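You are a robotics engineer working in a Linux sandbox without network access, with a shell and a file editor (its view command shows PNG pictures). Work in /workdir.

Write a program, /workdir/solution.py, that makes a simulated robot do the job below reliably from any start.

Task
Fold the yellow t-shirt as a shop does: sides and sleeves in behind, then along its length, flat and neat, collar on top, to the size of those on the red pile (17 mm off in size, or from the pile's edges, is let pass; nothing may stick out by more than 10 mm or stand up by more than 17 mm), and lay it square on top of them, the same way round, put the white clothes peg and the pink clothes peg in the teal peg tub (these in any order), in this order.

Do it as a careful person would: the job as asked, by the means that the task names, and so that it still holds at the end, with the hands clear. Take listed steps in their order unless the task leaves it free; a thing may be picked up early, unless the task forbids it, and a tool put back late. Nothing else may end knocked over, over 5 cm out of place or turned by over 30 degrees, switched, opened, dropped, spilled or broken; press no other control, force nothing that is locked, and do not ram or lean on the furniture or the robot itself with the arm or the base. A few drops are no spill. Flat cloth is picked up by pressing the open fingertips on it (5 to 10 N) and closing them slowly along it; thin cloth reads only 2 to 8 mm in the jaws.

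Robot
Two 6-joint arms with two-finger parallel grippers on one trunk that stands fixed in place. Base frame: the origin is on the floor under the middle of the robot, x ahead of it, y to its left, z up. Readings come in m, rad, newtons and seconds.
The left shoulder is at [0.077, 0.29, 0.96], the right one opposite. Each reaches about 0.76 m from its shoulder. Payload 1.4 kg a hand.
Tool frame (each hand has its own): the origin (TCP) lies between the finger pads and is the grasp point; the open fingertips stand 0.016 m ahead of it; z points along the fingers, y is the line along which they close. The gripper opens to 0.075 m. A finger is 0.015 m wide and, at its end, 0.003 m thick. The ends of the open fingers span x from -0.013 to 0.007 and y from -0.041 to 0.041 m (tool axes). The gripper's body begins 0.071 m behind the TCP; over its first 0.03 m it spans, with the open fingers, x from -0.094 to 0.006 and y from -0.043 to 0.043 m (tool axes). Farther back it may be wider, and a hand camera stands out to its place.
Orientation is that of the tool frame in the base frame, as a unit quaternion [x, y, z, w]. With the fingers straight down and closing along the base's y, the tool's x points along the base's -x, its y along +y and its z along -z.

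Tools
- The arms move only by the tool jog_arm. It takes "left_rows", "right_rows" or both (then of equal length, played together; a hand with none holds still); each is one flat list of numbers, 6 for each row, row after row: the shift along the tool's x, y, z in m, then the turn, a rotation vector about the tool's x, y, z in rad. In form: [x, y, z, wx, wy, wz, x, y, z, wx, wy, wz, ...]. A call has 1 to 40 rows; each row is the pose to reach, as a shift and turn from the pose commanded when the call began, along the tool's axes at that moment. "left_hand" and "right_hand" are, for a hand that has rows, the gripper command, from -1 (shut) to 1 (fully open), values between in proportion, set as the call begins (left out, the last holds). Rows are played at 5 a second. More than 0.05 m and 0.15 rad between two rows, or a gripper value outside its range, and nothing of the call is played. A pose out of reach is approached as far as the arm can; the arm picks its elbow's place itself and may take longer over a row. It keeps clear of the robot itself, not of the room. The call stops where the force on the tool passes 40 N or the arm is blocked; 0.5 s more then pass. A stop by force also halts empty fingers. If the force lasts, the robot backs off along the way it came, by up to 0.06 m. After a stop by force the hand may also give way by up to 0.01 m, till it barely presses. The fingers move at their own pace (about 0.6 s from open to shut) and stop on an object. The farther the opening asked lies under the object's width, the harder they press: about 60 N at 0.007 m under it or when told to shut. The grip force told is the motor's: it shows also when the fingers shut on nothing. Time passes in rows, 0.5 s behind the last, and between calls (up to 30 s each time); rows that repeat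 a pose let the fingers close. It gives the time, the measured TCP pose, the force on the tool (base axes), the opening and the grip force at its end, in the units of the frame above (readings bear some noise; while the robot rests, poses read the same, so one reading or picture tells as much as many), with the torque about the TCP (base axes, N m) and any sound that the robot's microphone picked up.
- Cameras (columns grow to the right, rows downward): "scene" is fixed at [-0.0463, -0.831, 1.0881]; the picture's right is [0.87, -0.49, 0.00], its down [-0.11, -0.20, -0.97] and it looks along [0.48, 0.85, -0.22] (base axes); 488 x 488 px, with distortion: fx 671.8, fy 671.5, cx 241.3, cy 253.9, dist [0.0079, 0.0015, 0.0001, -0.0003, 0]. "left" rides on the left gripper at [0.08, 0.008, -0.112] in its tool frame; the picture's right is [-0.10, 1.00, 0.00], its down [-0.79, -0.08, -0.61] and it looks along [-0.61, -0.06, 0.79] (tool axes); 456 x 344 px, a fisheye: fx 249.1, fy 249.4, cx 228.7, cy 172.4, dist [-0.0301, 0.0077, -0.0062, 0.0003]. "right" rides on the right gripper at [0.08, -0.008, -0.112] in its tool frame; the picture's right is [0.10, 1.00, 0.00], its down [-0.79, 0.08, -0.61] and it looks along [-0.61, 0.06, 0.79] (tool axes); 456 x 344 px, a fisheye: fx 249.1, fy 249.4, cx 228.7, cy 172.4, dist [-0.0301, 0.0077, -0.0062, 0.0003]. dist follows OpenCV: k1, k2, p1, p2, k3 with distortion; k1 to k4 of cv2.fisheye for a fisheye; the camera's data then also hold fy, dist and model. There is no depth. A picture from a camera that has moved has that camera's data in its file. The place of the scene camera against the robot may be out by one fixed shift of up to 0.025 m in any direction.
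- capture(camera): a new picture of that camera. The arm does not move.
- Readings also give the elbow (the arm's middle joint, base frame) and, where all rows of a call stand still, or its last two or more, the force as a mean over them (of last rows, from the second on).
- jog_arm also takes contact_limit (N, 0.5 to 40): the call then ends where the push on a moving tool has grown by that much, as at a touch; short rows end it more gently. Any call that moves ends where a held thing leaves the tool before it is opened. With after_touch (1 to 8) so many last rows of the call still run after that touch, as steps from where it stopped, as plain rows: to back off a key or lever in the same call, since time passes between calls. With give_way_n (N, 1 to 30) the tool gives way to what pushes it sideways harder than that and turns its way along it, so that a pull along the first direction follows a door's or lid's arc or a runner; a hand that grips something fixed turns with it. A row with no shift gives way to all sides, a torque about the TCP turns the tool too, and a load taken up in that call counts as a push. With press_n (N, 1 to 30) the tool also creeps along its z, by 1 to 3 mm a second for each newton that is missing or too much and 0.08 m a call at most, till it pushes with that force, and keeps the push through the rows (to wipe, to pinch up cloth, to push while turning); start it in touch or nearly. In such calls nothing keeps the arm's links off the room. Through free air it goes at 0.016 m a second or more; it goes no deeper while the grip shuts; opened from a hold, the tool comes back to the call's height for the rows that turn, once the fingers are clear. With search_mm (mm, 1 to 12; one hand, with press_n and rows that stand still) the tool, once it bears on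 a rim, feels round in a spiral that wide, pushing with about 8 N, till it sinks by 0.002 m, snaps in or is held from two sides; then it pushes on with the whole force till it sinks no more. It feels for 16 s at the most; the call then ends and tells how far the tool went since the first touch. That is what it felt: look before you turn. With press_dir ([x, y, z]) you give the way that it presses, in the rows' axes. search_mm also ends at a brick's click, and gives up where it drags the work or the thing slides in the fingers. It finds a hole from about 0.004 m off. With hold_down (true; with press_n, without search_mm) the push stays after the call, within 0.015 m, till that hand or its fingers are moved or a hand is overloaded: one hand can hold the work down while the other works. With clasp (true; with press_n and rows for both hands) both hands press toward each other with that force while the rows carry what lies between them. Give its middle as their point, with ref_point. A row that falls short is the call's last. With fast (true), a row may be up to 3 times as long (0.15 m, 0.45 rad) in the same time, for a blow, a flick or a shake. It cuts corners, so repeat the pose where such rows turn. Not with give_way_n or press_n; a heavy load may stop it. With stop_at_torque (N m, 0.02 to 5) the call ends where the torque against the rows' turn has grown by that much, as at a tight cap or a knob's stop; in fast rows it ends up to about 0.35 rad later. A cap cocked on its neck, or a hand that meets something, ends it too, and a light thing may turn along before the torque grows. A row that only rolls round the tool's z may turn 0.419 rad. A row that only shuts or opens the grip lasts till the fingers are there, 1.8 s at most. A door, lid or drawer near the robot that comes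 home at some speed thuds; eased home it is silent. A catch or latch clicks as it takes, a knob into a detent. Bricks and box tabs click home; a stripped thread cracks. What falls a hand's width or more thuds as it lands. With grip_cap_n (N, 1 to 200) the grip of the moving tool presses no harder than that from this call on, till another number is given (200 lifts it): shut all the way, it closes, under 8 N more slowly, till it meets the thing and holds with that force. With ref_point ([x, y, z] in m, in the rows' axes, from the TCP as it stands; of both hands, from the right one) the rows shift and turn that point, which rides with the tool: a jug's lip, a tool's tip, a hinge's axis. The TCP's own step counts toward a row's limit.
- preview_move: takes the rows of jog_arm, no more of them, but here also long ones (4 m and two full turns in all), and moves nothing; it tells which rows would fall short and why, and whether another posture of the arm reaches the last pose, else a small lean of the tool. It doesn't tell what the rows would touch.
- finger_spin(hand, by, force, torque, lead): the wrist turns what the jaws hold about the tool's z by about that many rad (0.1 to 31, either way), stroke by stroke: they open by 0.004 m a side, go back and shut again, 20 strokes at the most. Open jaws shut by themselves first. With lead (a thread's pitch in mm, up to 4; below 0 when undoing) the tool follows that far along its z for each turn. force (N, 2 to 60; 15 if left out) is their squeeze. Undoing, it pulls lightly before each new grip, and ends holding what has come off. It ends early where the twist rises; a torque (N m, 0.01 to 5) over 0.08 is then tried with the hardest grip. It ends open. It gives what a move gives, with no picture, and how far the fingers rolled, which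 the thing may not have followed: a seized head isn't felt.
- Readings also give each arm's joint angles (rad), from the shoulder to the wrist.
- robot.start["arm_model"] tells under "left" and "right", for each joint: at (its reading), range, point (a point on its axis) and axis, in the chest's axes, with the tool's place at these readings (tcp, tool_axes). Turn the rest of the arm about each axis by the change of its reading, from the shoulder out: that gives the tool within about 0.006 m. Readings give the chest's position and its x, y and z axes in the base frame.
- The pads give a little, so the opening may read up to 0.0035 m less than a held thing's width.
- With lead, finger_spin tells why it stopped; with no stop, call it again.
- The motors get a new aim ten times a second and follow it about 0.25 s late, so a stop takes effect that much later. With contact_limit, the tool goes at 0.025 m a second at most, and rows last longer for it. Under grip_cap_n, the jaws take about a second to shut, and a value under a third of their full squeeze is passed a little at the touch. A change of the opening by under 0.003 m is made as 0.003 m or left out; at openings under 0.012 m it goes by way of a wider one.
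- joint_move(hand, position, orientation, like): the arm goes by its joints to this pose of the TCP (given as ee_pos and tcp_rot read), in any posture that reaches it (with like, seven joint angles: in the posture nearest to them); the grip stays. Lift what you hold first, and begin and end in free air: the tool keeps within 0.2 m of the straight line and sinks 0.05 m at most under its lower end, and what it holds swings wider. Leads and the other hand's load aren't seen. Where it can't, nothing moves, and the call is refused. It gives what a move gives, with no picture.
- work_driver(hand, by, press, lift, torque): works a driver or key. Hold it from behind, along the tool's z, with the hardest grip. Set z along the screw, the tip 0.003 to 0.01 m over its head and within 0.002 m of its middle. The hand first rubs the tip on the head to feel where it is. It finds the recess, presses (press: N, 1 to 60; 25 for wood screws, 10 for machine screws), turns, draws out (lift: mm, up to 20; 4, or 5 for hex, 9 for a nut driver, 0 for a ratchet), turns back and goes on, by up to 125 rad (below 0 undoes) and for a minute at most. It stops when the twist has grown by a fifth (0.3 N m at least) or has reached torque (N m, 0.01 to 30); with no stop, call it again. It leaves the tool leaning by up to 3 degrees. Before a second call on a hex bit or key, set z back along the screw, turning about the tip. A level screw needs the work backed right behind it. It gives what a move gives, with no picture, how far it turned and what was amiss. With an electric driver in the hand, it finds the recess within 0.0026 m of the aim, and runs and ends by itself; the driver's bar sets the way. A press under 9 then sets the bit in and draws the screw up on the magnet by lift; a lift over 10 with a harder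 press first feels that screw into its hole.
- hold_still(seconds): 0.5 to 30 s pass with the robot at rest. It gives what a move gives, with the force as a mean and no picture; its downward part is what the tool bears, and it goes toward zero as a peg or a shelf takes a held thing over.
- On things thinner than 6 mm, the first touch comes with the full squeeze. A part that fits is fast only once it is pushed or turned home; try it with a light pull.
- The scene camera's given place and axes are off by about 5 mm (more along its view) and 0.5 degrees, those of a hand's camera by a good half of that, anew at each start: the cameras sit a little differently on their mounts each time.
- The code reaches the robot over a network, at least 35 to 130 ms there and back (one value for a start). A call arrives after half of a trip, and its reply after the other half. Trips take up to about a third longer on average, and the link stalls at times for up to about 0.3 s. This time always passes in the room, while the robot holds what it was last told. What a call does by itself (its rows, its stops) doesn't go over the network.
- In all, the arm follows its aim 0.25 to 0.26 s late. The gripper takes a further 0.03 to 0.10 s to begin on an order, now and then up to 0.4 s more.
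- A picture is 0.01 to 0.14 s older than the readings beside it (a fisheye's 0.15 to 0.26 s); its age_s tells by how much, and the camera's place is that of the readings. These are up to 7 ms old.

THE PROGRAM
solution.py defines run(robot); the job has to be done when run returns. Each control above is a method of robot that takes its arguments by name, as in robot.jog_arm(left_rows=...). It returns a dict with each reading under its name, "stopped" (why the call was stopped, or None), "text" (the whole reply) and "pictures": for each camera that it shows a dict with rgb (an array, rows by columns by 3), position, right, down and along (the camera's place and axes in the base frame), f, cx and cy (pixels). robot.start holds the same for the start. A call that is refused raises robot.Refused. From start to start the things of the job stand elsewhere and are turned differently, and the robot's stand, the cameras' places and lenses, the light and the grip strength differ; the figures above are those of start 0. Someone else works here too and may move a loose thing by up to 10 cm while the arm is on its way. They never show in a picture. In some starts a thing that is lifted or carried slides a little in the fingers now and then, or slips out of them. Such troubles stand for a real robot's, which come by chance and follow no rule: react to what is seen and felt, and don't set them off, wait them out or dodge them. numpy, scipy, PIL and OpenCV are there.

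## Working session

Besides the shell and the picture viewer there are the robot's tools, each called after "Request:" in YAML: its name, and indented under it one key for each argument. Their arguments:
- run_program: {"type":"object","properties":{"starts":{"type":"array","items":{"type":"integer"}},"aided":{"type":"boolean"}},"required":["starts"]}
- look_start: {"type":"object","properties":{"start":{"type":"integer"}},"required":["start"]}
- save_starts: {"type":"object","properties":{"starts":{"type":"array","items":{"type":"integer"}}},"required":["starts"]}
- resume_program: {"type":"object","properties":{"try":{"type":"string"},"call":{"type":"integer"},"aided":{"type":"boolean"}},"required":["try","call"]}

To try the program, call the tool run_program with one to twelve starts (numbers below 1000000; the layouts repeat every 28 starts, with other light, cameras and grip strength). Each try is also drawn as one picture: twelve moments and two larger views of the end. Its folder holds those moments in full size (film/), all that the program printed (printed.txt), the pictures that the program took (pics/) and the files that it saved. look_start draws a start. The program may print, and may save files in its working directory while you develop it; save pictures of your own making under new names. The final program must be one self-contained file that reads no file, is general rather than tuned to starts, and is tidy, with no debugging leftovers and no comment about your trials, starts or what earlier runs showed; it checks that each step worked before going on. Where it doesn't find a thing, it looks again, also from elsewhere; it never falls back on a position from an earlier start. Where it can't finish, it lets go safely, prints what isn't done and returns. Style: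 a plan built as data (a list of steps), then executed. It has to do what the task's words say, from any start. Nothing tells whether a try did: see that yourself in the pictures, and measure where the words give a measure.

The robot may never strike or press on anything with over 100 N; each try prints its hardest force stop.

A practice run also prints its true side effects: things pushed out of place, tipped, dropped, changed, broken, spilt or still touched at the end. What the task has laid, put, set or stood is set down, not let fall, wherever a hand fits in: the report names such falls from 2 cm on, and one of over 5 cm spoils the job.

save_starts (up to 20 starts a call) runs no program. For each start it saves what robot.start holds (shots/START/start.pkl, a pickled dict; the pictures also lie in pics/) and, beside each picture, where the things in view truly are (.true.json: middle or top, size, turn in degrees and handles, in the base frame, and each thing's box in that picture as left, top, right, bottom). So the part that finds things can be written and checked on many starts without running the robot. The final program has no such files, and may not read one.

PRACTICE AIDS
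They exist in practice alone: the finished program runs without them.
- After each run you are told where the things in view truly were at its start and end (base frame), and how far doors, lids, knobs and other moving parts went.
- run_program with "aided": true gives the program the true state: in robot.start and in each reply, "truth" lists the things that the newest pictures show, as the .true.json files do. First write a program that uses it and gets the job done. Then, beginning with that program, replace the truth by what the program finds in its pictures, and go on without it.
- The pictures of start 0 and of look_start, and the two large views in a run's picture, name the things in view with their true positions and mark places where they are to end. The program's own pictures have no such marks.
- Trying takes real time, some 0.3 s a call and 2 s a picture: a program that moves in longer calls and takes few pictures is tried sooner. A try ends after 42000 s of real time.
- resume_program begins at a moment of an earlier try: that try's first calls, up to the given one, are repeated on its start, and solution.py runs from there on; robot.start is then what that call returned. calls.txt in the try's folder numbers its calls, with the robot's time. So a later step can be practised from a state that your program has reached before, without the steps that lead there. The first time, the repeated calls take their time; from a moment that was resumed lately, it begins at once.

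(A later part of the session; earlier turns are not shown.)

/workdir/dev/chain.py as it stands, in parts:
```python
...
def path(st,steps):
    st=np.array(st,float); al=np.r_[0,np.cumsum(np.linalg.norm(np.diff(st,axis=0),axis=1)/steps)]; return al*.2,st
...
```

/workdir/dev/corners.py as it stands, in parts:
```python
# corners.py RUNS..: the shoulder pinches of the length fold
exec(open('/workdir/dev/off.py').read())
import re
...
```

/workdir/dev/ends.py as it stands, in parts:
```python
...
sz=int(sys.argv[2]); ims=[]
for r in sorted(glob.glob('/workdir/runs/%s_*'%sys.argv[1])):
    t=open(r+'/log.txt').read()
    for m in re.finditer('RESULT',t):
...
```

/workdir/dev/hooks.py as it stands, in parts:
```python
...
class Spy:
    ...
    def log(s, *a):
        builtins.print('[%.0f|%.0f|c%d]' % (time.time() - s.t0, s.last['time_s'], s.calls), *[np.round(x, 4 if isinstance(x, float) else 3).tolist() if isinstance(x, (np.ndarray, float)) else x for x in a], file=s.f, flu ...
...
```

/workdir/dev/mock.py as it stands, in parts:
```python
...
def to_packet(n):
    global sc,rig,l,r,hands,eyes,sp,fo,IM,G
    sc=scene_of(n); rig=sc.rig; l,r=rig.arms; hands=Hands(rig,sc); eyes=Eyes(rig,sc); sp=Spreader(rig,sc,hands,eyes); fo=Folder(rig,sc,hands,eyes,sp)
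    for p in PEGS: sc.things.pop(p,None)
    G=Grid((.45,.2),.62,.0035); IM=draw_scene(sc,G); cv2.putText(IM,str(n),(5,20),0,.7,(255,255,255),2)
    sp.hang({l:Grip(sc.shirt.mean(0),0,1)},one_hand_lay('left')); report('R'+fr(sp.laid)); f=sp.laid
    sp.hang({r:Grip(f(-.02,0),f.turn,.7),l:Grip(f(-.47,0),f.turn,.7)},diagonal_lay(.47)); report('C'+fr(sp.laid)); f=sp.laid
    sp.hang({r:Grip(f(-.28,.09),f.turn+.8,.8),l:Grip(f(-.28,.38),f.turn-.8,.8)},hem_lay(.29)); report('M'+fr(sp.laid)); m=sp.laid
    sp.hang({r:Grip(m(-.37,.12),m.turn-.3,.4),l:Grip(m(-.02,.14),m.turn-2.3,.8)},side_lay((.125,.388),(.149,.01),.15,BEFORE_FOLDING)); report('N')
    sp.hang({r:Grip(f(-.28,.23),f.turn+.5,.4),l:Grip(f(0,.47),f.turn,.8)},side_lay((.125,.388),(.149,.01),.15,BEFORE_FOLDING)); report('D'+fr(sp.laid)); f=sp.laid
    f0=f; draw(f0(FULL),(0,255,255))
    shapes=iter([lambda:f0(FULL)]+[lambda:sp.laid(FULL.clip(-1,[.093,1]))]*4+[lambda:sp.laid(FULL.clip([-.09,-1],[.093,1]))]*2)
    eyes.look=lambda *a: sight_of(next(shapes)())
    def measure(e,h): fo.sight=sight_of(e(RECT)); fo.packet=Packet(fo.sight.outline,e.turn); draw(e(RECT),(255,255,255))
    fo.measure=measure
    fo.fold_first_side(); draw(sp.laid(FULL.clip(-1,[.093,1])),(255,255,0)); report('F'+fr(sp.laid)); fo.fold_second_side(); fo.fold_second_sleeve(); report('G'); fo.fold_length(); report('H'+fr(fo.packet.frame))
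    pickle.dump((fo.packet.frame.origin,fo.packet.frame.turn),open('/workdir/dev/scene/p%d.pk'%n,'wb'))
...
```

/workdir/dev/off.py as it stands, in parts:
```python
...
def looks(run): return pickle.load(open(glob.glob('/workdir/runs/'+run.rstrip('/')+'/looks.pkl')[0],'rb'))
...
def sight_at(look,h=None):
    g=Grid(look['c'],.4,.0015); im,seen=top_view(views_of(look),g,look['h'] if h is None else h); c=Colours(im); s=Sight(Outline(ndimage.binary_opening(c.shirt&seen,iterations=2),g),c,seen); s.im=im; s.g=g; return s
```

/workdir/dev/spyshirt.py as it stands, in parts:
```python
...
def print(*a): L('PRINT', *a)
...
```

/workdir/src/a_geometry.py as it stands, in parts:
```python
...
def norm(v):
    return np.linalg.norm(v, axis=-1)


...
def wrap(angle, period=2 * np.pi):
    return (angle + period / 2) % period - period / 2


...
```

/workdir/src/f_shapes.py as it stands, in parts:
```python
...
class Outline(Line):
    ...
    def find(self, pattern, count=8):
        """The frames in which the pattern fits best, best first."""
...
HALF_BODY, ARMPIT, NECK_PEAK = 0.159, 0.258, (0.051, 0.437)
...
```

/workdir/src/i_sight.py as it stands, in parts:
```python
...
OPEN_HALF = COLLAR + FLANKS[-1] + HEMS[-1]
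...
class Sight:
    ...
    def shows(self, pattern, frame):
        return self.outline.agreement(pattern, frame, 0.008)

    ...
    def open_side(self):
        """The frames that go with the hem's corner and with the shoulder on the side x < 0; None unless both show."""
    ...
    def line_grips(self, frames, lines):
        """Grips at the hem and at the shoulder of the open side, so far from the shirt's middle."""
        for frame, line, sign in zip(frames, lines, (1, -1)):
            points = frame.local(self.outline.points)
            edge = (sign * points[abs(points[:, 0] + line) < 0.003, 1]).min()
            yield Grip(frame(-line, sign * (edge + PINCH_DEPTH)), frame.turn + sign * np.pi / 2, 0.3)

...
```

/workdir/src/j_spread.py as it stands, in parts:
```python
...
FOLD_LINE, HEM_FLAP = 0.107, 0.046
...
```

View /workdir/pics/tmp.png

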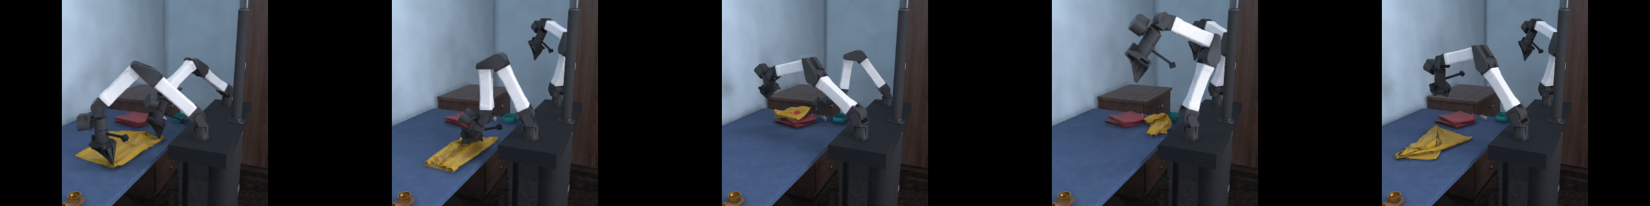

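```bash
cd /workdir && cat > dev/pleat.py <<'E'
exec(open('/workdir/dev/off.py').read())
import re
for r in sorted(sum((glob.glob('/workdir/runs/%s_*'%x) for x in sys.argv[1:]),[])):
    t=open(r+'/log.txt').read(); LK=None; parts=t.split('] look ')[1:]
    for n,part in enumerate(parts,1):
        if part.split()[1]=='first_side' and 'follow' in parts[n-2]:
            try: LK=LK or looks(os.path.basename(r))
            except Exception: break
            A,B=sight_at(LK[n-2]),sight_at(LK[n-1]); o=A.open_side()
            if not o: continue
            g=list(A.line_grips(o,(HALF_BODY-HEM_FLAP,FOLD_LINE))); ob=B.open_side(); f=B.outline.find(OPEN_HALF)[0]
            print(r.split('start')[1]+'/%d'%n,'d %.0f'%(1000*norm(g[0].place-g[1].place)),'before %.2f'%wrap(o[0].turn-o[1].turn),'after','%.2f'%wrap(ob[0].turn-ob[1].turn) if ob else None,'%.2f'%B.shows(OPEN_HALF,f),*[x.replace('.0','').replace(' ','') for x in re.findall(r'(?:pinch|follow) True (.*)',parts[n-2])],re.findall(r'lay (.*)',parts[n-2])[-1])
E
python3 dev/pleat.py 047
```

```text
140/7 d 355 before 0.00 after 0.06 0.81 [2.5,2.7][[-4,3,-6],[-2,-5,-3]] [2.2,2.5][[-1,-3,-0],[2,4,1]] [0.45, 0.45] 3.12
141/7 d 353 before 0.11 after 0.14 0.81 [2.9,2.3][[1,7,-0],[-2,-6,4]] [2.6,2.3][[-2,-5,-1],[2,3,3]] [0.438, 0.513] 3.04
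142/13 d 354 before 0.08 after 0.18 0.78 [2.5,1.8][[5,2,2],[-8,-6,3]] [2.5,1.8][[1,-1,2],[2,1,2]] [0.362, 0.638] 3.04
143/15 d 362 before 0.07 after 0.17 0.80 [2.8,2][[-1,4,-0],[2,-4,1]] [2.8,2][[1,-2,1],[3,2,2]] [0.412, 0.388] 3.12
144/7 d 361 before 0.12 after 0.11 0.82 [2.9,2.2][[0,6,2],[-2,-1,1]] [2.7,2.2][[-3,-3,0],[4,4,2]] [0.438, 0.475] 3.04
144/11 d 360 before 0.05 after 0.11 0.86 [3.4,2.2][[1,6,3],[-2,-4,1]] [3.2,2][[-0,-3,2],[2,3,2]] [0.438, 0.475] 3.04
146/10 d 352 before -0.00 after 0.10 0.84 [3.4,2.4][[-1,7,-2],[1,-2,3]] [3.3,2.2][[-1,-3,2],[3,5,3]] [0.475, 0.425] 3.12
147/7 d 356 before 0.14 after 0.17 0.79 [2.7,2.9][[-1,4,0],[-2,-4,1]] [2.7,2.5][[-1,-3,-1],[3,5,3]] [0.4, 0.475] 3.12
148/7 d 330 before -0.19 after 0.00 0.85 [2.6,2.2][[0,4,-2],[-2,-5,1]] [2.6,2.2][[-0,-3,1],[2,5,3]] [0.438, 0.462] 3.04
148/14 d 319 before -0.05 after -0.18 0.53 [2.9,2.4][[-1,3,-2],[-2,-5,2]] [2.9,2.4][[-1,-5,0],[2,7,1]] [0.438, 0.462] 3.04
148/16 d 335 before -0.25 after -0.10 0.60 [2.9,2.2][[-2,3,-3],[-2,-4,1]] [2.9,2.2][[-2,-4,1],[2,4,2]] [0.438, 0.462] 3.04
150/7 d 363 before 0.11 after 0.02 0.64 [2.1,2.1][[-2,6,-3],[-1,-6,-0]] [2.1,2.1][[-0,1,-0],[2,3,0]] [0.388, 0.4] 3.12
150/9 d 340 before -0.09 after 0.14 0.67 [3.3,3][[0,5,-4],[1,-5,0]] [3.3,3][[1,-0,-2],[3,2,2]] [0.388, 0.4] 3.12
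151/10 d 356 before 0.02 after 0.18 0.75 [3,2.2][[9,1,4],[-5,3,8]] [2.9,1.9][[1,-2,-0],[4,4,3]] [0.325, 0.513] 3.2
151/17 d 334 before -0.17 after 0.07 0.81 [2.9,2.2][[6,1,4],[-7,-5,6]] [2.9,2.1][[-1,-0,-1],[2,5,3]] [0.325, 0.513] 3.2
153/5 d 363 before 0.04 after 0.13 0.83 [2.2,2.4][[5,5,1],[-1,-4,4]] [2.2,2.4][[-1,-1,-1],[3,3,2]] [0.375, 0.488] 3.12
153/7 d 366 before 0.03 after -0.22 0.58 [2.2,2.4][[-0,2,0],[-2,-3,3]] [2.2,2.4][[0,-1,-1],[1,1,0]] [0.375, 0.488] 3.12
153/9 d 309 before -0.17 after -0.09 0.59 [2.6,2.2][[1,4,1],[-2,-4,3]] [2.6,2.2][[-0,-4,-1],[2,7,3]] [0.375, 0.488] 3.12
153/14 d 357 before 0.02 after 0.09 0.87 [3.3,2.2][[1,4,1],[-3,-5,2]] [3.1,2.2][[-0,-3,-0],[2,3,2]] [0.375, 0.488] 3.12
153/18 d 354 before 0.05 after 0.14 0.80 [3.5,2.4][[1,3,0],[-2,-3,3]] [3.3,2.4][[-0,-4,-1],[0,1,1]] [0.375, 0.488] 3.12
```

```bash
cd /workdir && ls src dev old runs | tail -120 | tr '\n' ' ' | cut -c1-2500; wc -l src/*
```

```text
028_start20 028_start21 028_start24 028_start25 028_start26 028_start3 028_start4 028_start5 028_start8 030_start0 030_start19 030_start21 030_start25 030_start29 030_start3 030_start32 030_start40 030_start48 030_start52 030_start54 030_start8 031_start0 031_start19 031_start21 031_start25 031_start29 031_start3 031_start32 031_start40 031_start48 031_start52 031_start54 031_start8 032_start38 033_start38 034_start38 035_start52 036_start52 037_start52 038_start52 039_start52 040_start38 041_start38 042_start38 043_start56 043_start57 043_start59 043_start60 043_start62 043_start64 043_start66 043_start67 043_start68 043_start69 043_start72 043_start76 044_start29 044_start31 044_start35 044_start37 044_start39 044_start42 044_start47 044_start49 044_start50 044_start51 044_start53 044_start55 045_start100 045_start104 045_start111 045_start84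 045_start85 045_start87 045_start88 045_start90 045_start92 045_start94 045_start95 045_start97 046_start112 046_start113 046_start114 046_start117 046_start118 046_start119 046_start123 046_start127 046_start128 046_start130 046_start131 046_start136 047_start140 047_start141 047_start142 047_start143 047_start144 047_start146 047_start147 047_start148 047_start149 047_start150 047_start151 047_start153  src: a_geometry.py b_camera.py c_motion.py d_survey.py e_planner.py f_shapes.py g_scene.py h_hands.py i_sight.py j_spread.py k_fold.py l_stack.py m_pegs.py y_plan.py 
   228 src/a_geometry.py
   140 src/b_camera.py
   191 src/c_motion.py
   188 src/d_survey.py
   201 src/e_planner.py
   132 src/f_shapes.py
   122 src/g_scene.py
   106 src/h_hands.py
   127 src/i_sight.py
   193 src/j_spread.py
   124 src/k_fold.py
   120 src/l_stack.py
   105 src/m_pegs.py
    56 src/y_plan.py
  2033 total
```

```bash
cd /workdir && cat src/c_*.py src/e_*.py
```

```text
# ---------------------------------------------------------------- motion

class Rig:
    """Moves both arms in the base frame, making up for their calibration and friction."""

    def __init__(self, robot):
        self.robot = robot
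        self.left, self.right = Arm("left", robot.start), Arm("right", robot.start)
        self.arms = self.right.partner, self.left.partner = [self.left, self.right]
        self.outlooks = {arm: self.make_outlooks(arm) for arm in self.arms}

    def note(self, reply):
        for arm in self.arms:
            arm.update(reply)

    def get_in_step(self, arm, q):
        """An absolute move, after which the commanded pose is known."""
        p, tool = forward(arm.base, q)
        reply = self.robot.joint_move(hand=arm.side, position=(p - TIP_AHEAD * tool[:, 2]).tolist(),
                                      orientation=Rotation.from_matrix(tool).as_quat().tolist())
        arm.way = np.sign(q - arm.read)
        self.note(reply)
        arm.aim, arm.command, arm.in_step = q.copy(), q.copy(), True

    def recover(self, arm):
        """After a call that broke off: up into free air and back in step."""
        p, tool = forward(arm.base, arm.read)
        away = 0.04 * UP * (p[2] < TABLE + 0.12) + 0.02 * unit(forward(arm.base, arm.rest_joints())[0] - p)
        self.note(self.robot.jog_arm(**{arm.side + "_rows": [float(x) for share in (0.7, 1.4)
                                                             for x in (*(share * tool.T @ away), 0, 0, 0)]}))
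        for q in (np.clip(arm.read, JOINT_LOW + 0.05, JOINT_HIGH - 0.05), arm.rest_joints()):
            try:
                return self.get_in_step(arm, q)
            except self.robot.Refused:
                continue
        raise Trouble(f"the {arm.side} arm is stuck")

    @staticmethod
    def commands(arm, track, pushes):
        """Joint commands that lead the track by the friction and press down with the given forces."""
        way, last, out = arm.way, arm.aim, []
        for q, push in zip(track, pushes):
            way = np.clip(way + (q - last) / 0.004, -1, 1)
            points, axes, tool = skeleton(arm.base, q)
            torque = np.cross(axes, points[5] + tool @ TIP - points) @ (-push * UP)
            out.append(q + JOINT_LAG * way + torque / JOINT_STIFFNESS)
            last = q
        return np.clip(out, JOINT_LOW - [0, 0, 0.08, 0.03, 0.03, 0.04], JOINT_HIGH + 0.035), way

    def play(self, tracks, jaws=None, push=0.0, settle=0):
        """Plays joint tracks of equal length; False if the robot broke them off."""
        count = len(next(iter(tracks.values())))
        plans, ways = {}, {}
        for arm, track in tracks.items():
            commands, ways[arm] = self.commands(arm, track, np.broadcast_to(push, count))
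            plans[arm] = [arm.command, *commands, *[commands[-1]] * settle]
        longest, i = 0.0, 1
        while i < len(plans[arm]):
            size = max(self.row_size(a, plan[i - 1], plan[i]) for a, plan in plans.items())
            if size > 2.9:
                for plan in plans.values():
                    plan.insert(i, (plan[i - 1] + plan[i]) / 2)
            else:
                longest, i = max(longest, size), i + 1
        for first in range(1, i, 40):
            call = {"fast": True} if longest > 0.98 else {}
            for arm, plan in plans.items():
                call[arm.side + "_rows"] = self.rows(arm, plan[first - 1], plan[first:first + 40])
                if jaws and arm in jaws:
                    arm.jaw = jaws[arm]
                    call[arm.side + "_hand"] = float(np.clip(2 * arm.jaw / JAW_OPEN - 1, -1, 1))
            reply = self.robot.jog_arm(**call)
            self.note(reply)
            if reply["stopped"] or "out of reach" in reply["text"]:
                for arm in plans:
                    arm.aim, arm.command, arm.in_step = arm.read.copy(), arm.read.copy(), False
                return False
        for arm, plan in plans.items():
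            arm.aim, arm.command, arm.way = np.array(tracks[arm][-1]), plan[-1], ways[arm]
        return True

    def allows(self, tracks):
        """Asks the robot whether it would follow these tracks."""
        call = {arm.side + "_rows": self.rows(arm, arm.command, track[::-1 - len(track) // 40][::-1])
                for arm, track in tracks.items()}
        try:
            return "would meet" not in self.robot.preview_move(**call)["text"]
        except self.robot.Refused:
            return True

    @staticmethod
    def rows(arm, origin, commands):
        p0, tool0 = forward(arm.base, origin)
        rows = []
        for q in commands:
            p, tool = forward(arm.base, q)
            rows += [*(tool0.T @ (p - p0 - TIP_AHEAD * (tool[:, 2] - tool0[:, 2]))), *turn_of(tool0.T @ tool)]
        return [float(x) for x in rows]

    def row_size(self, arm, q0, q1):
        row = self.rows(arm, q0, [q1])
        return max(norm(row[:3]) / 0.05, norm(row[3:]) / 0.15)

    def swing(self, goals, jaws=None, settle=0, floor=0.1):
        """Moves by the joints through free air, keeping the fingertips `floor` above the table on the way."""
        count = int(max(np.ceil(abs((q - arm.aim) * [1, 1, 1, 0.7, 0.7, 0.6]).max() / 0.2) for arm, q in goals.items()))
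        count = max(count, 1)
        tracks = {}
        for arm, goal in goals.items():
            tracks[arm] = [arm.aim + (goal - arm.aim) * i / count for i in range(1, count + 1)]
            for q in tracks[arm][:-1]:
                while forward(arm.base, q)[0][2] < TABLE + floor and q[1] > -0.9:
                    q[1] -= 0.03
        if not self.play(tracks, jaws, settle=settle):
            for arm in goals:
                self.recover(arm)

    def grip(self, jaws, rows=3, push=0.0):
        return self.play({arm: [arm.aim] * rows for arm in jaws}, jaws, push)

    def rest(self, *arms):
        goals = {arm: arm.rest_joints() for arm in arms if abs(arm.rest_joints() - arm.aim).max() > 0.02}
        if goals:
            self.swing(goals)

    def snap(self, arm):
        return View(arm, np.array(self.robot.capture(camera=arm.side)["pictures"][arm.side]["rgb"]))

    def view_from(self, arm, q):
        self.swing({arm: q}, {arm: 0.0}, settle=2)
        if arm.width > 0.004:
            self.grip({arm: 0.0}, 2)
        return self.snap(arm)

    @staticmethod
    def make_outlooks(arm):
        """Postures well above the table to look from, with the camera's place and axes in each."""
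        postures = np.random.default_rng(1).uniform([-1.2, -0.5, 0.5, 0.3, -0.8, -1.8], [1.2, 1.3, 2.0, 1.48, 0.8, 1.8],
                                                    (7000, 6))
        kept = []
        for q in postures:
            p, tool = forward(arm.base, q)
            if p[2] > TABLE + 0.17 and 0.22 < p[0] < 0.7 and tool[2, 2] < -0.5 and -0.1 < p[1] * arm.sign < 0.48:
                kept.append((q, p + tool @ arm.mount[0], tool @ arm.mount[1]))
        return [np.array(column) for column in zip(*kept)]

    def outlook_quality(self, arm, points):
        """For each outlook and point, how sharply and how squarely the point is seen past the other arm."""
        _, places, axes = self.outlooks[arm]
        offsets = points - places[:, None]
        at = np.clip(arm.lens.pixels(offsets @ axes), 0, [455, 343]).astype(int)
        clear = ndimage.binary_erosion(clear_pixels(arm.side, True), iterations=6)
        balls = bodies(arm.partner.base, arm.partner.aim)[3] - places[:, None]
        along = np.maximum(unit(offsets) @ balls.transpose(0, 2, 1), 0)
        hidden = (norm(balls)[:, None]**2 - along**2 < BALLS**2).any(-1)
        return (clear[at[..., 1], at[..., 0]] & ~hidden) * abs(offsets[..., 2])**3 / norm(offsets)**4

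    def free_outlooks(self, arm):
        """Parks the other arm unless it holds something, and tells which outlooks can be reached past it."""
        other = arm.partner
        if not other.holding:
            self.rest(other)
        balls = bodies(arm.base, np.linspace(arm.rest_joints(), self.outlooks[arm][0], 3)[1:])[3]
        gaps = norm(balls[..., None, :] - bodies(other.base, other.aim)[3]) - BALLS - BALLS[:, None]
        return gaps.min((0, 2, 3)) > 0.05

    def look_at(self, arm, places, count):
        """`count` views that together show these places on the table best."""
        quality = self.free_outlooks(arm)[:, None] * self.outlook_quality(arm, on_plane(places, 0.0))
        chosen = []
        for _ in range(3 * count):
            chosen = chosen[1:] if len(chosen) == count else chosen
            had = quality[chosen].max(0) if chosen else 0.0
            chosen.append(np.log(np.maximum(quality, had) + 0.01 * quality + 0.05).sum(1).argmax())
        postures = sorted(self.outlooks[arm][0][chosen], key=lambda q: abs(q - arm.aim).max())
        return [self.view_from(arm, np.clip(q - arm.joint_error(q), JOINT_LOW, JOINT_HIGH)) for q in postures]

    def look_round(self, arm, places, count):
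        """Views of these places from `count` different sides, taken as they are asked for."""
        self.rest(arm.partner)
        postures, cameras, _ = self.outlooks[arm]
        merit = np.log(self.outlook_quality(arm, on_plane(places, 0.02)) + 0.05).sum(1)
        for _ in range(count):
            best = merit.argmax()
            merit[norm(cameras - cameras[best]) < 0.09] = -np.inf
            yield self.view_from(arm, np.clip(postures[best] - arm.joint_error(postures[best]), JOINT_LOW, JOINT_HIGH))

    def by_distance(self, place):
        return sorted(self.arms, key=lambda arm: (arm.holding, arm.distance(place)))


# ---------------------------------------------------------------- planning the arms' postures

BALLS = np.array([0.02, 0.03, 0.03, 0.05, 0.038, 0.027, 0.016, 0.048, 0.046, 0.06, 0.048, 0.045, 0.05, 0.04, 0.04, 0.04])
TRANSIT_ROWS, HOVER_HEIGHTS, HOVER_ASIDE = 7, (0.085, 0.05, 0.025, 0.01), (0.06, 0.025, 0.0, 0.0)
TOUCH_ROW = TRANSIT_ROWS + len(HOVER_HEIGHTS)
OPEN_ROW, HOLD_ROW = TOUCH_ROW + 1, TOUCH_ROW + 2


def bodies(base, q):
    """For many postures at once: the fingertips, the tool's y and z axes, and the centres of the arm's BALLS."""
    swing, lift, bend, tilt, yaw, roll = np.moveaxis(q[..., None], -2, 0)
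    out = np.concatenate([np.cos(swing), np.sin(swing), 0 * swing], -1)
    side = out[..., [1, 0, 2]] * [-1, 1, 0]

    def ray(angle):
        return np.sin(angle) * out + np.cos(angle) * UP

    elbow = base + SHOULDER * out + UPPER_ARM * ray(lift)
    knuckle = elbow + FOREARM * ray(lift + bend + FOREARM_BEND)
    back, ahead, under = -ray(lift + bend), ray(lift + bend + tilt), ray(lift + bend + tilt + np.pi / 2)
    wrist = knuckle + WRIST * ahead
    across, z = np.cos(yaw) * side + np.sin(yaw) * ahead, np.cos(yaw) * ahead - np.sin(yaw) * side
    x, y = np.cos(roll) * under + np.sin(roll) * across, np.cos(roll) * across - np.sin(roll) * under
    tip = wrist + TIP[0] * x + TIP[2] * z
    roots = tip - 0.03 * x - 0.07 * z
    return tip, y, z, np.stack([
        tip - 0.008 * x - 0.035 * z, roots + 0.033 * y, roots - 0.033 * y, wrist + 0.082 * z, wrist + 0.04 * z,
        tip + 0.08 * x - 0.13 * z, tip + 0.035 * x - 0.13 * z, wrist, wrist - 0.045 * under, knuckle,
        knuckle + 0.08 * back, knuckle + 0.16 * back, knuckle + 0.24 * back,
        *(base + share * (elbow - base) for share in (0.25, 0.5, 0.75))], -2)


class Block:
    """An upright box that the arms keep clear of."""

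    def __init__(self, centre, turn, half, top):
        self.centre, self.turn, self.half, self.top = np.asarray(centre, float), turn, np.asarray(half, float), top

    def beyond(self, places):
        return abs((np.asarray(places)[..., :2] - self.centre) @ rot_z(self.turn)[:2, :2]) - self.half

    def gap(self, places):
        """Signed distance of places (x, y) or points (x, y, z)."""
        over = self.beyond(places)
        if np.shape(places)[-1] == 3:
            over = np.concatenate([over, places[..., 2:] - self.top], -1)
        return norm(np.maximum(over, 0)) + np.minimum(over.max(-1), 0)


TRUNK = [Block((0.0, 0.0), 0.0, (0.158, 0.445), 0.897), Block((0.0, 0.0), 0.0, (0.03, 0.03), 2.0)]


class Grasp:
    """How the open fingers take hold, and the `least` that they then hold.

    They touch down with `force`, `slide` on over the table, and shut while the hand moves on by `scoop`. To let go they
    open by `release`. The hand gives other things a `berth`.
    """

    def __init__(self, opening, force, least, release, scoop=0.0, slide=0.0, berth=0.012):
        self.opening, self.force, self.least, self.release = opening, force, least, release
        self.scoop, self.slide, self.berth = scoop, slide, berth


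class Way:
    """Where a hand's fingertips are to be row by row, the direction in which they close, and their lean that way.

    `twist`, `tilt` and `slack` say by how much the closing, the pointing and the place may comfortably be off.
    """

    def __init__(self, places, closing, twist, lean=0.0, tilt=0.8, slack=0.001):
        self.places = np.array(places, float)
        self.closing, self.twist, self.lean, self.tilt, self.slack = (np.broadcast_to(v, len(self.places)).astype(float)
                                                                      for v in (closing, twist, lean, tilt, slack))
        self.pointing = np.c_[(heading(self.closing) * np.sin(self.lean)).T, -np.cos(self.lean)]

    @classmethod
    def like(cls, places, tool, slack):
        """A way on which the hand keeps this orientation."""
        way = cls(places, angle_of(np.cross(UP, tool[:, 0]) if abs(tool[2, 1]) > 0.7 else tool[:, 1]), 0.2, 0.0, 0.3, slack)
        way.pointing[:] = tool[:, 2]
        return way

    def with_approach(self, grasp, side):
        """The way with an approach before it that comes down from the arm's own `side`."""
        first, inward = np.r_[np.zeros(HOLD_ROW, int), :len(self.places)], heading(self.closing[0])
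        way = Way(*(v[first] for v in (self.places, self.closing, self.twist, self.lean, self.tilt, self.slack)))
        way.places[:HOLD_ROW] -= grasp.scoop * np.r_[inward * np.cos(self.lean[0]), np.sin(self.lean[0])]
        way.places[:OPEN_ROW, :2] -= grasp.slide * inward
        way.places[:TOUCH_ROW, 2] += np.r_[[0.15] * TRANSIT_ROWS, HOVER_HEIGHTS]
        way.places[TRANSIT_ROWS:TOUCH_ROW, 1] += side * np.array(HOVER_ASIDE)
        way.slack[TRANSIT_ROWS:TOUCH_ROW] += 0.2 * np.array(HOVER_ASIDE)
        way.twist[:TRANSIT_ROWS] = way.tilt[:TRANSIT_ROWS] = way.slack[:TRANSIT_ROWS] = 9.0
        return way


class Course:
    """Joint tracks along the hands' ways that keep within the joints' ranges and clear of everything.

    With a `grasp`, they begin with the approach that it needs.
    """

    def __init__(self, ways, blocks, grasp=None):
        self.arms, self.blocks, self.grasp = list(ways), blocks, grasp
        self.ways = [way.with_approach(grasp, arm.sign * (len(ways) - 1)) if grasp else way for arm, way in ways.items()]
        self.length, self.row = len(self.ways[0].places), HOLD_ROW if grasp else 0
        rows = np.arange(self.length)[:, None]
        self.transit = (rows < TRANSIT_ROWS) & bool(grasp)
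        self.berth = np.r_[0.012, 0.012, [grasp.berth if grasp else 0.012] * 7] + 0.02 * self.transit
        self.level = (rows == TOUCH_ROW) & bool(grasp and not grasp.slide)
        self.start = np.concatenate([arm.aim + arm.joint_error(arm.aim) for arm in self.arms])
        self.idle = [bodies(arm.partner.base, arm.partner.aim)[3] for arm in self.arms]
        guesses = itertools.product(*(self.guesses(arm, way) for arm, way in zip(self.arms, self.ways)))
        rough = min((self.improve(np.hstack(guess), 7) for guess in guesses), key=lambda result: result[0])
        self.cost, q = self.improve(rough[1], 25)
        self.fault = abs(self.strains(q)[0]).max()
        self.sound = self.fault < 5
        self.tracks = {arm: np.array([row - arm.joint_error(row) for row in q[:, 6 * i:6 * i + 6]])
                       for i, arm in enumerate(self.arms)}

    def part(self, rows):
        return {arm: np.array([np.interp(rows, np.arange(self.length), joint) for joint in track.T]).T
                for arm, track in self.tracks.items()}

    def guesses(self, arm, way):
        bearings = np.unwrap([arm.bearing(p) for p in way.places])
        rolls = np.unwrap(bearings + np.pi / 2 - way.closing, period=np.pi) * (way.twist.min() < 3)
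        wanted = (rolls.max() + rolls.min()) / 2 if self.grasp else rolls[0] - arm.aim[5]
        rolls -= np.pi * np.round(wanted / np.pi)
        other = rolls - np.pi * np.sign(rolls.mean() + 1e-9)
        leans = np.clip((arm.distance(way.places) - 0.42) * 3, 0, 1.3) + 3 * np.maximum(way.places[:, 2] - 0.95, 0)
        options = [rolls] + [other] * bool(self.grasp and abs(other).max() < 2.4)
        if self.grasp and self.grasp.slide:
            bearings, leans, options = way.closing, way.lean, np.outer((-1, 1), np.full(self.length, np.pi / 2))
        if not self.grasp:
            yield np.tile(arm.aim, (self.length, 1))
        for option in options:
            q = np.array([inverse(arm.base, p, tool_frame(bearing, min(lean, 1.7), roll))
                          for p, bearing, lean, roll in zip(way.places, bearings, leans, np.clip(option, -1.9, 1.9))])
            if self.grasp:
                q[:TRANSIT_ROWS] = np.linspace(arm.aim, q[0], TRANSIT_ROWS + 1)[1:]
            yield np.clip(q, JOINT_LOW + 0.1, JOINT_HIGH)

    def strains(self, q):
        """What must hold and what is only wished for, each scaled so that 1 is slight."""
        musts, wishes, balls = [], [], []
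        for i, (arm, way) in enumerate(zip(self.arms, self.ways)):
            joints = q[..., 6 * i:6 * i + 6]
            read = joints - arm.error[:6]
            tip, y, z, centres = bodies(arm.base + arm.error[22:25], joints)
            balls.append(np.stack([centres, bodies(arm.base, read)[3]]))
            hand = balls[-1][..., 1:10, :]
            gaps = [block.gap(hand[0]) - self.berth for block in self.blocks] + [block.gap(hand[1]) - 0.032 for block in TRUNK]
            gaps = np.min(gaps + [hand[0][..., 2] - TABLE - 0.002, norm(hand[1] - arm.base) - 0.082], 0) - BALLS[1:10]
            musts += [(tip - way.places) / way.slack[:, None], np.minimum(gaps, 0) / 0.002,
                      np.maximum(TABLE + 0.1 - tip[..., 2:], 0) * self.transit / 0.005,
                      (read - np.clip(read, JOINT_LOW, JOINT_HIGH)) / 0.005, y[..., 2:] * self.level / 0.015,
                      np.maximum(z[..., 2:] + 0.69, 0) * self.level / 0.01,
                      np.maximum(0.85 - read[..., 2:3], 0) * self.level / 0.06]
            astray = y[..., 0] * np.sin(way.closing) - y[..., 1] * np.cos(way.closing)
            wishes += [np.stack([astray, 0.7 * (y * way.pointing).sum(-1)], -1) / way.twist[:, None],
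                       (z - way.pointing) / way.tilt[:, None], np.maximum(1.2 - read[..., 2:3], 0) / 0.35]
        one, other = (balls + self.idle)[:2]
        gaps = (norm(one[..., None, :] - other[..., None, :, :]) - BALLS - BALLS[:, None]).min((0, -1))
        musts.append(np.maximum(0.028 + 0.05 * self.transit - gaps, 0) / 0.002)
        wishes.append(np.maximum(0.06 - gaps, 0) / 0.03)
        return np.concatenate(musts, -1), np.concatenate(wishes, -1)

    def improve(self, q, rounds):
        """Damped Gauss-Newton on the strains and on the tracks' roughness."""
        count, width = q.shape
        stiffness, damping = 0.2**-2, 30.0

        def cost_of(track):
            steps = np.diff(track, axis=0, prepend=self.start[None])
            return sum((part**2).sum() for part in self.strains(track)) + stiffness * (steps**2).sum()

        cost = cost_of(q)
        for _ in range(rounds):
            strain = np.concatenate(self.strains(q + 1e-5 * np.eye(width + 1, width, -1)[:, None]), -1)
            change = ((strain[1:] - strain[0]) * 1e5).transpose(1, 0, 2)
            steps = np.diff(q, axis=0, prepend=self.start[None], append=q[-1:])
            slope = (change @ strain[0][..., None])[..., 0] - stiffness * np.diff(steps, axis=0)
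            squares, bands = change @ change.transpose(0, 2, 1), np.zeros((width + 1, count, width))
            for k in range(width):
                bands[k, :, :width - k] = np.diagonal(squares, k, 1, 2)
            bands[width] = -stiffness
            diagonal = bands[0] + stiffness * np.r_[[2] * (count - 1), 1][:, None]
            for _ in range(6):
                bands[0] = diagonal + damping
                trial = q - solveh_banded(bands.reshape(width + 1, -1), slope.ravel(), lower=True).reshape(q.shape)
                gain = cost - cost_of(trial)
                damping *= 0.4 if gain > 0 else 8
                if gain > 0:
                    q, cost = trial, cost - gain
                    break
            if gain < 0.02:
                break
        return cost, q
```

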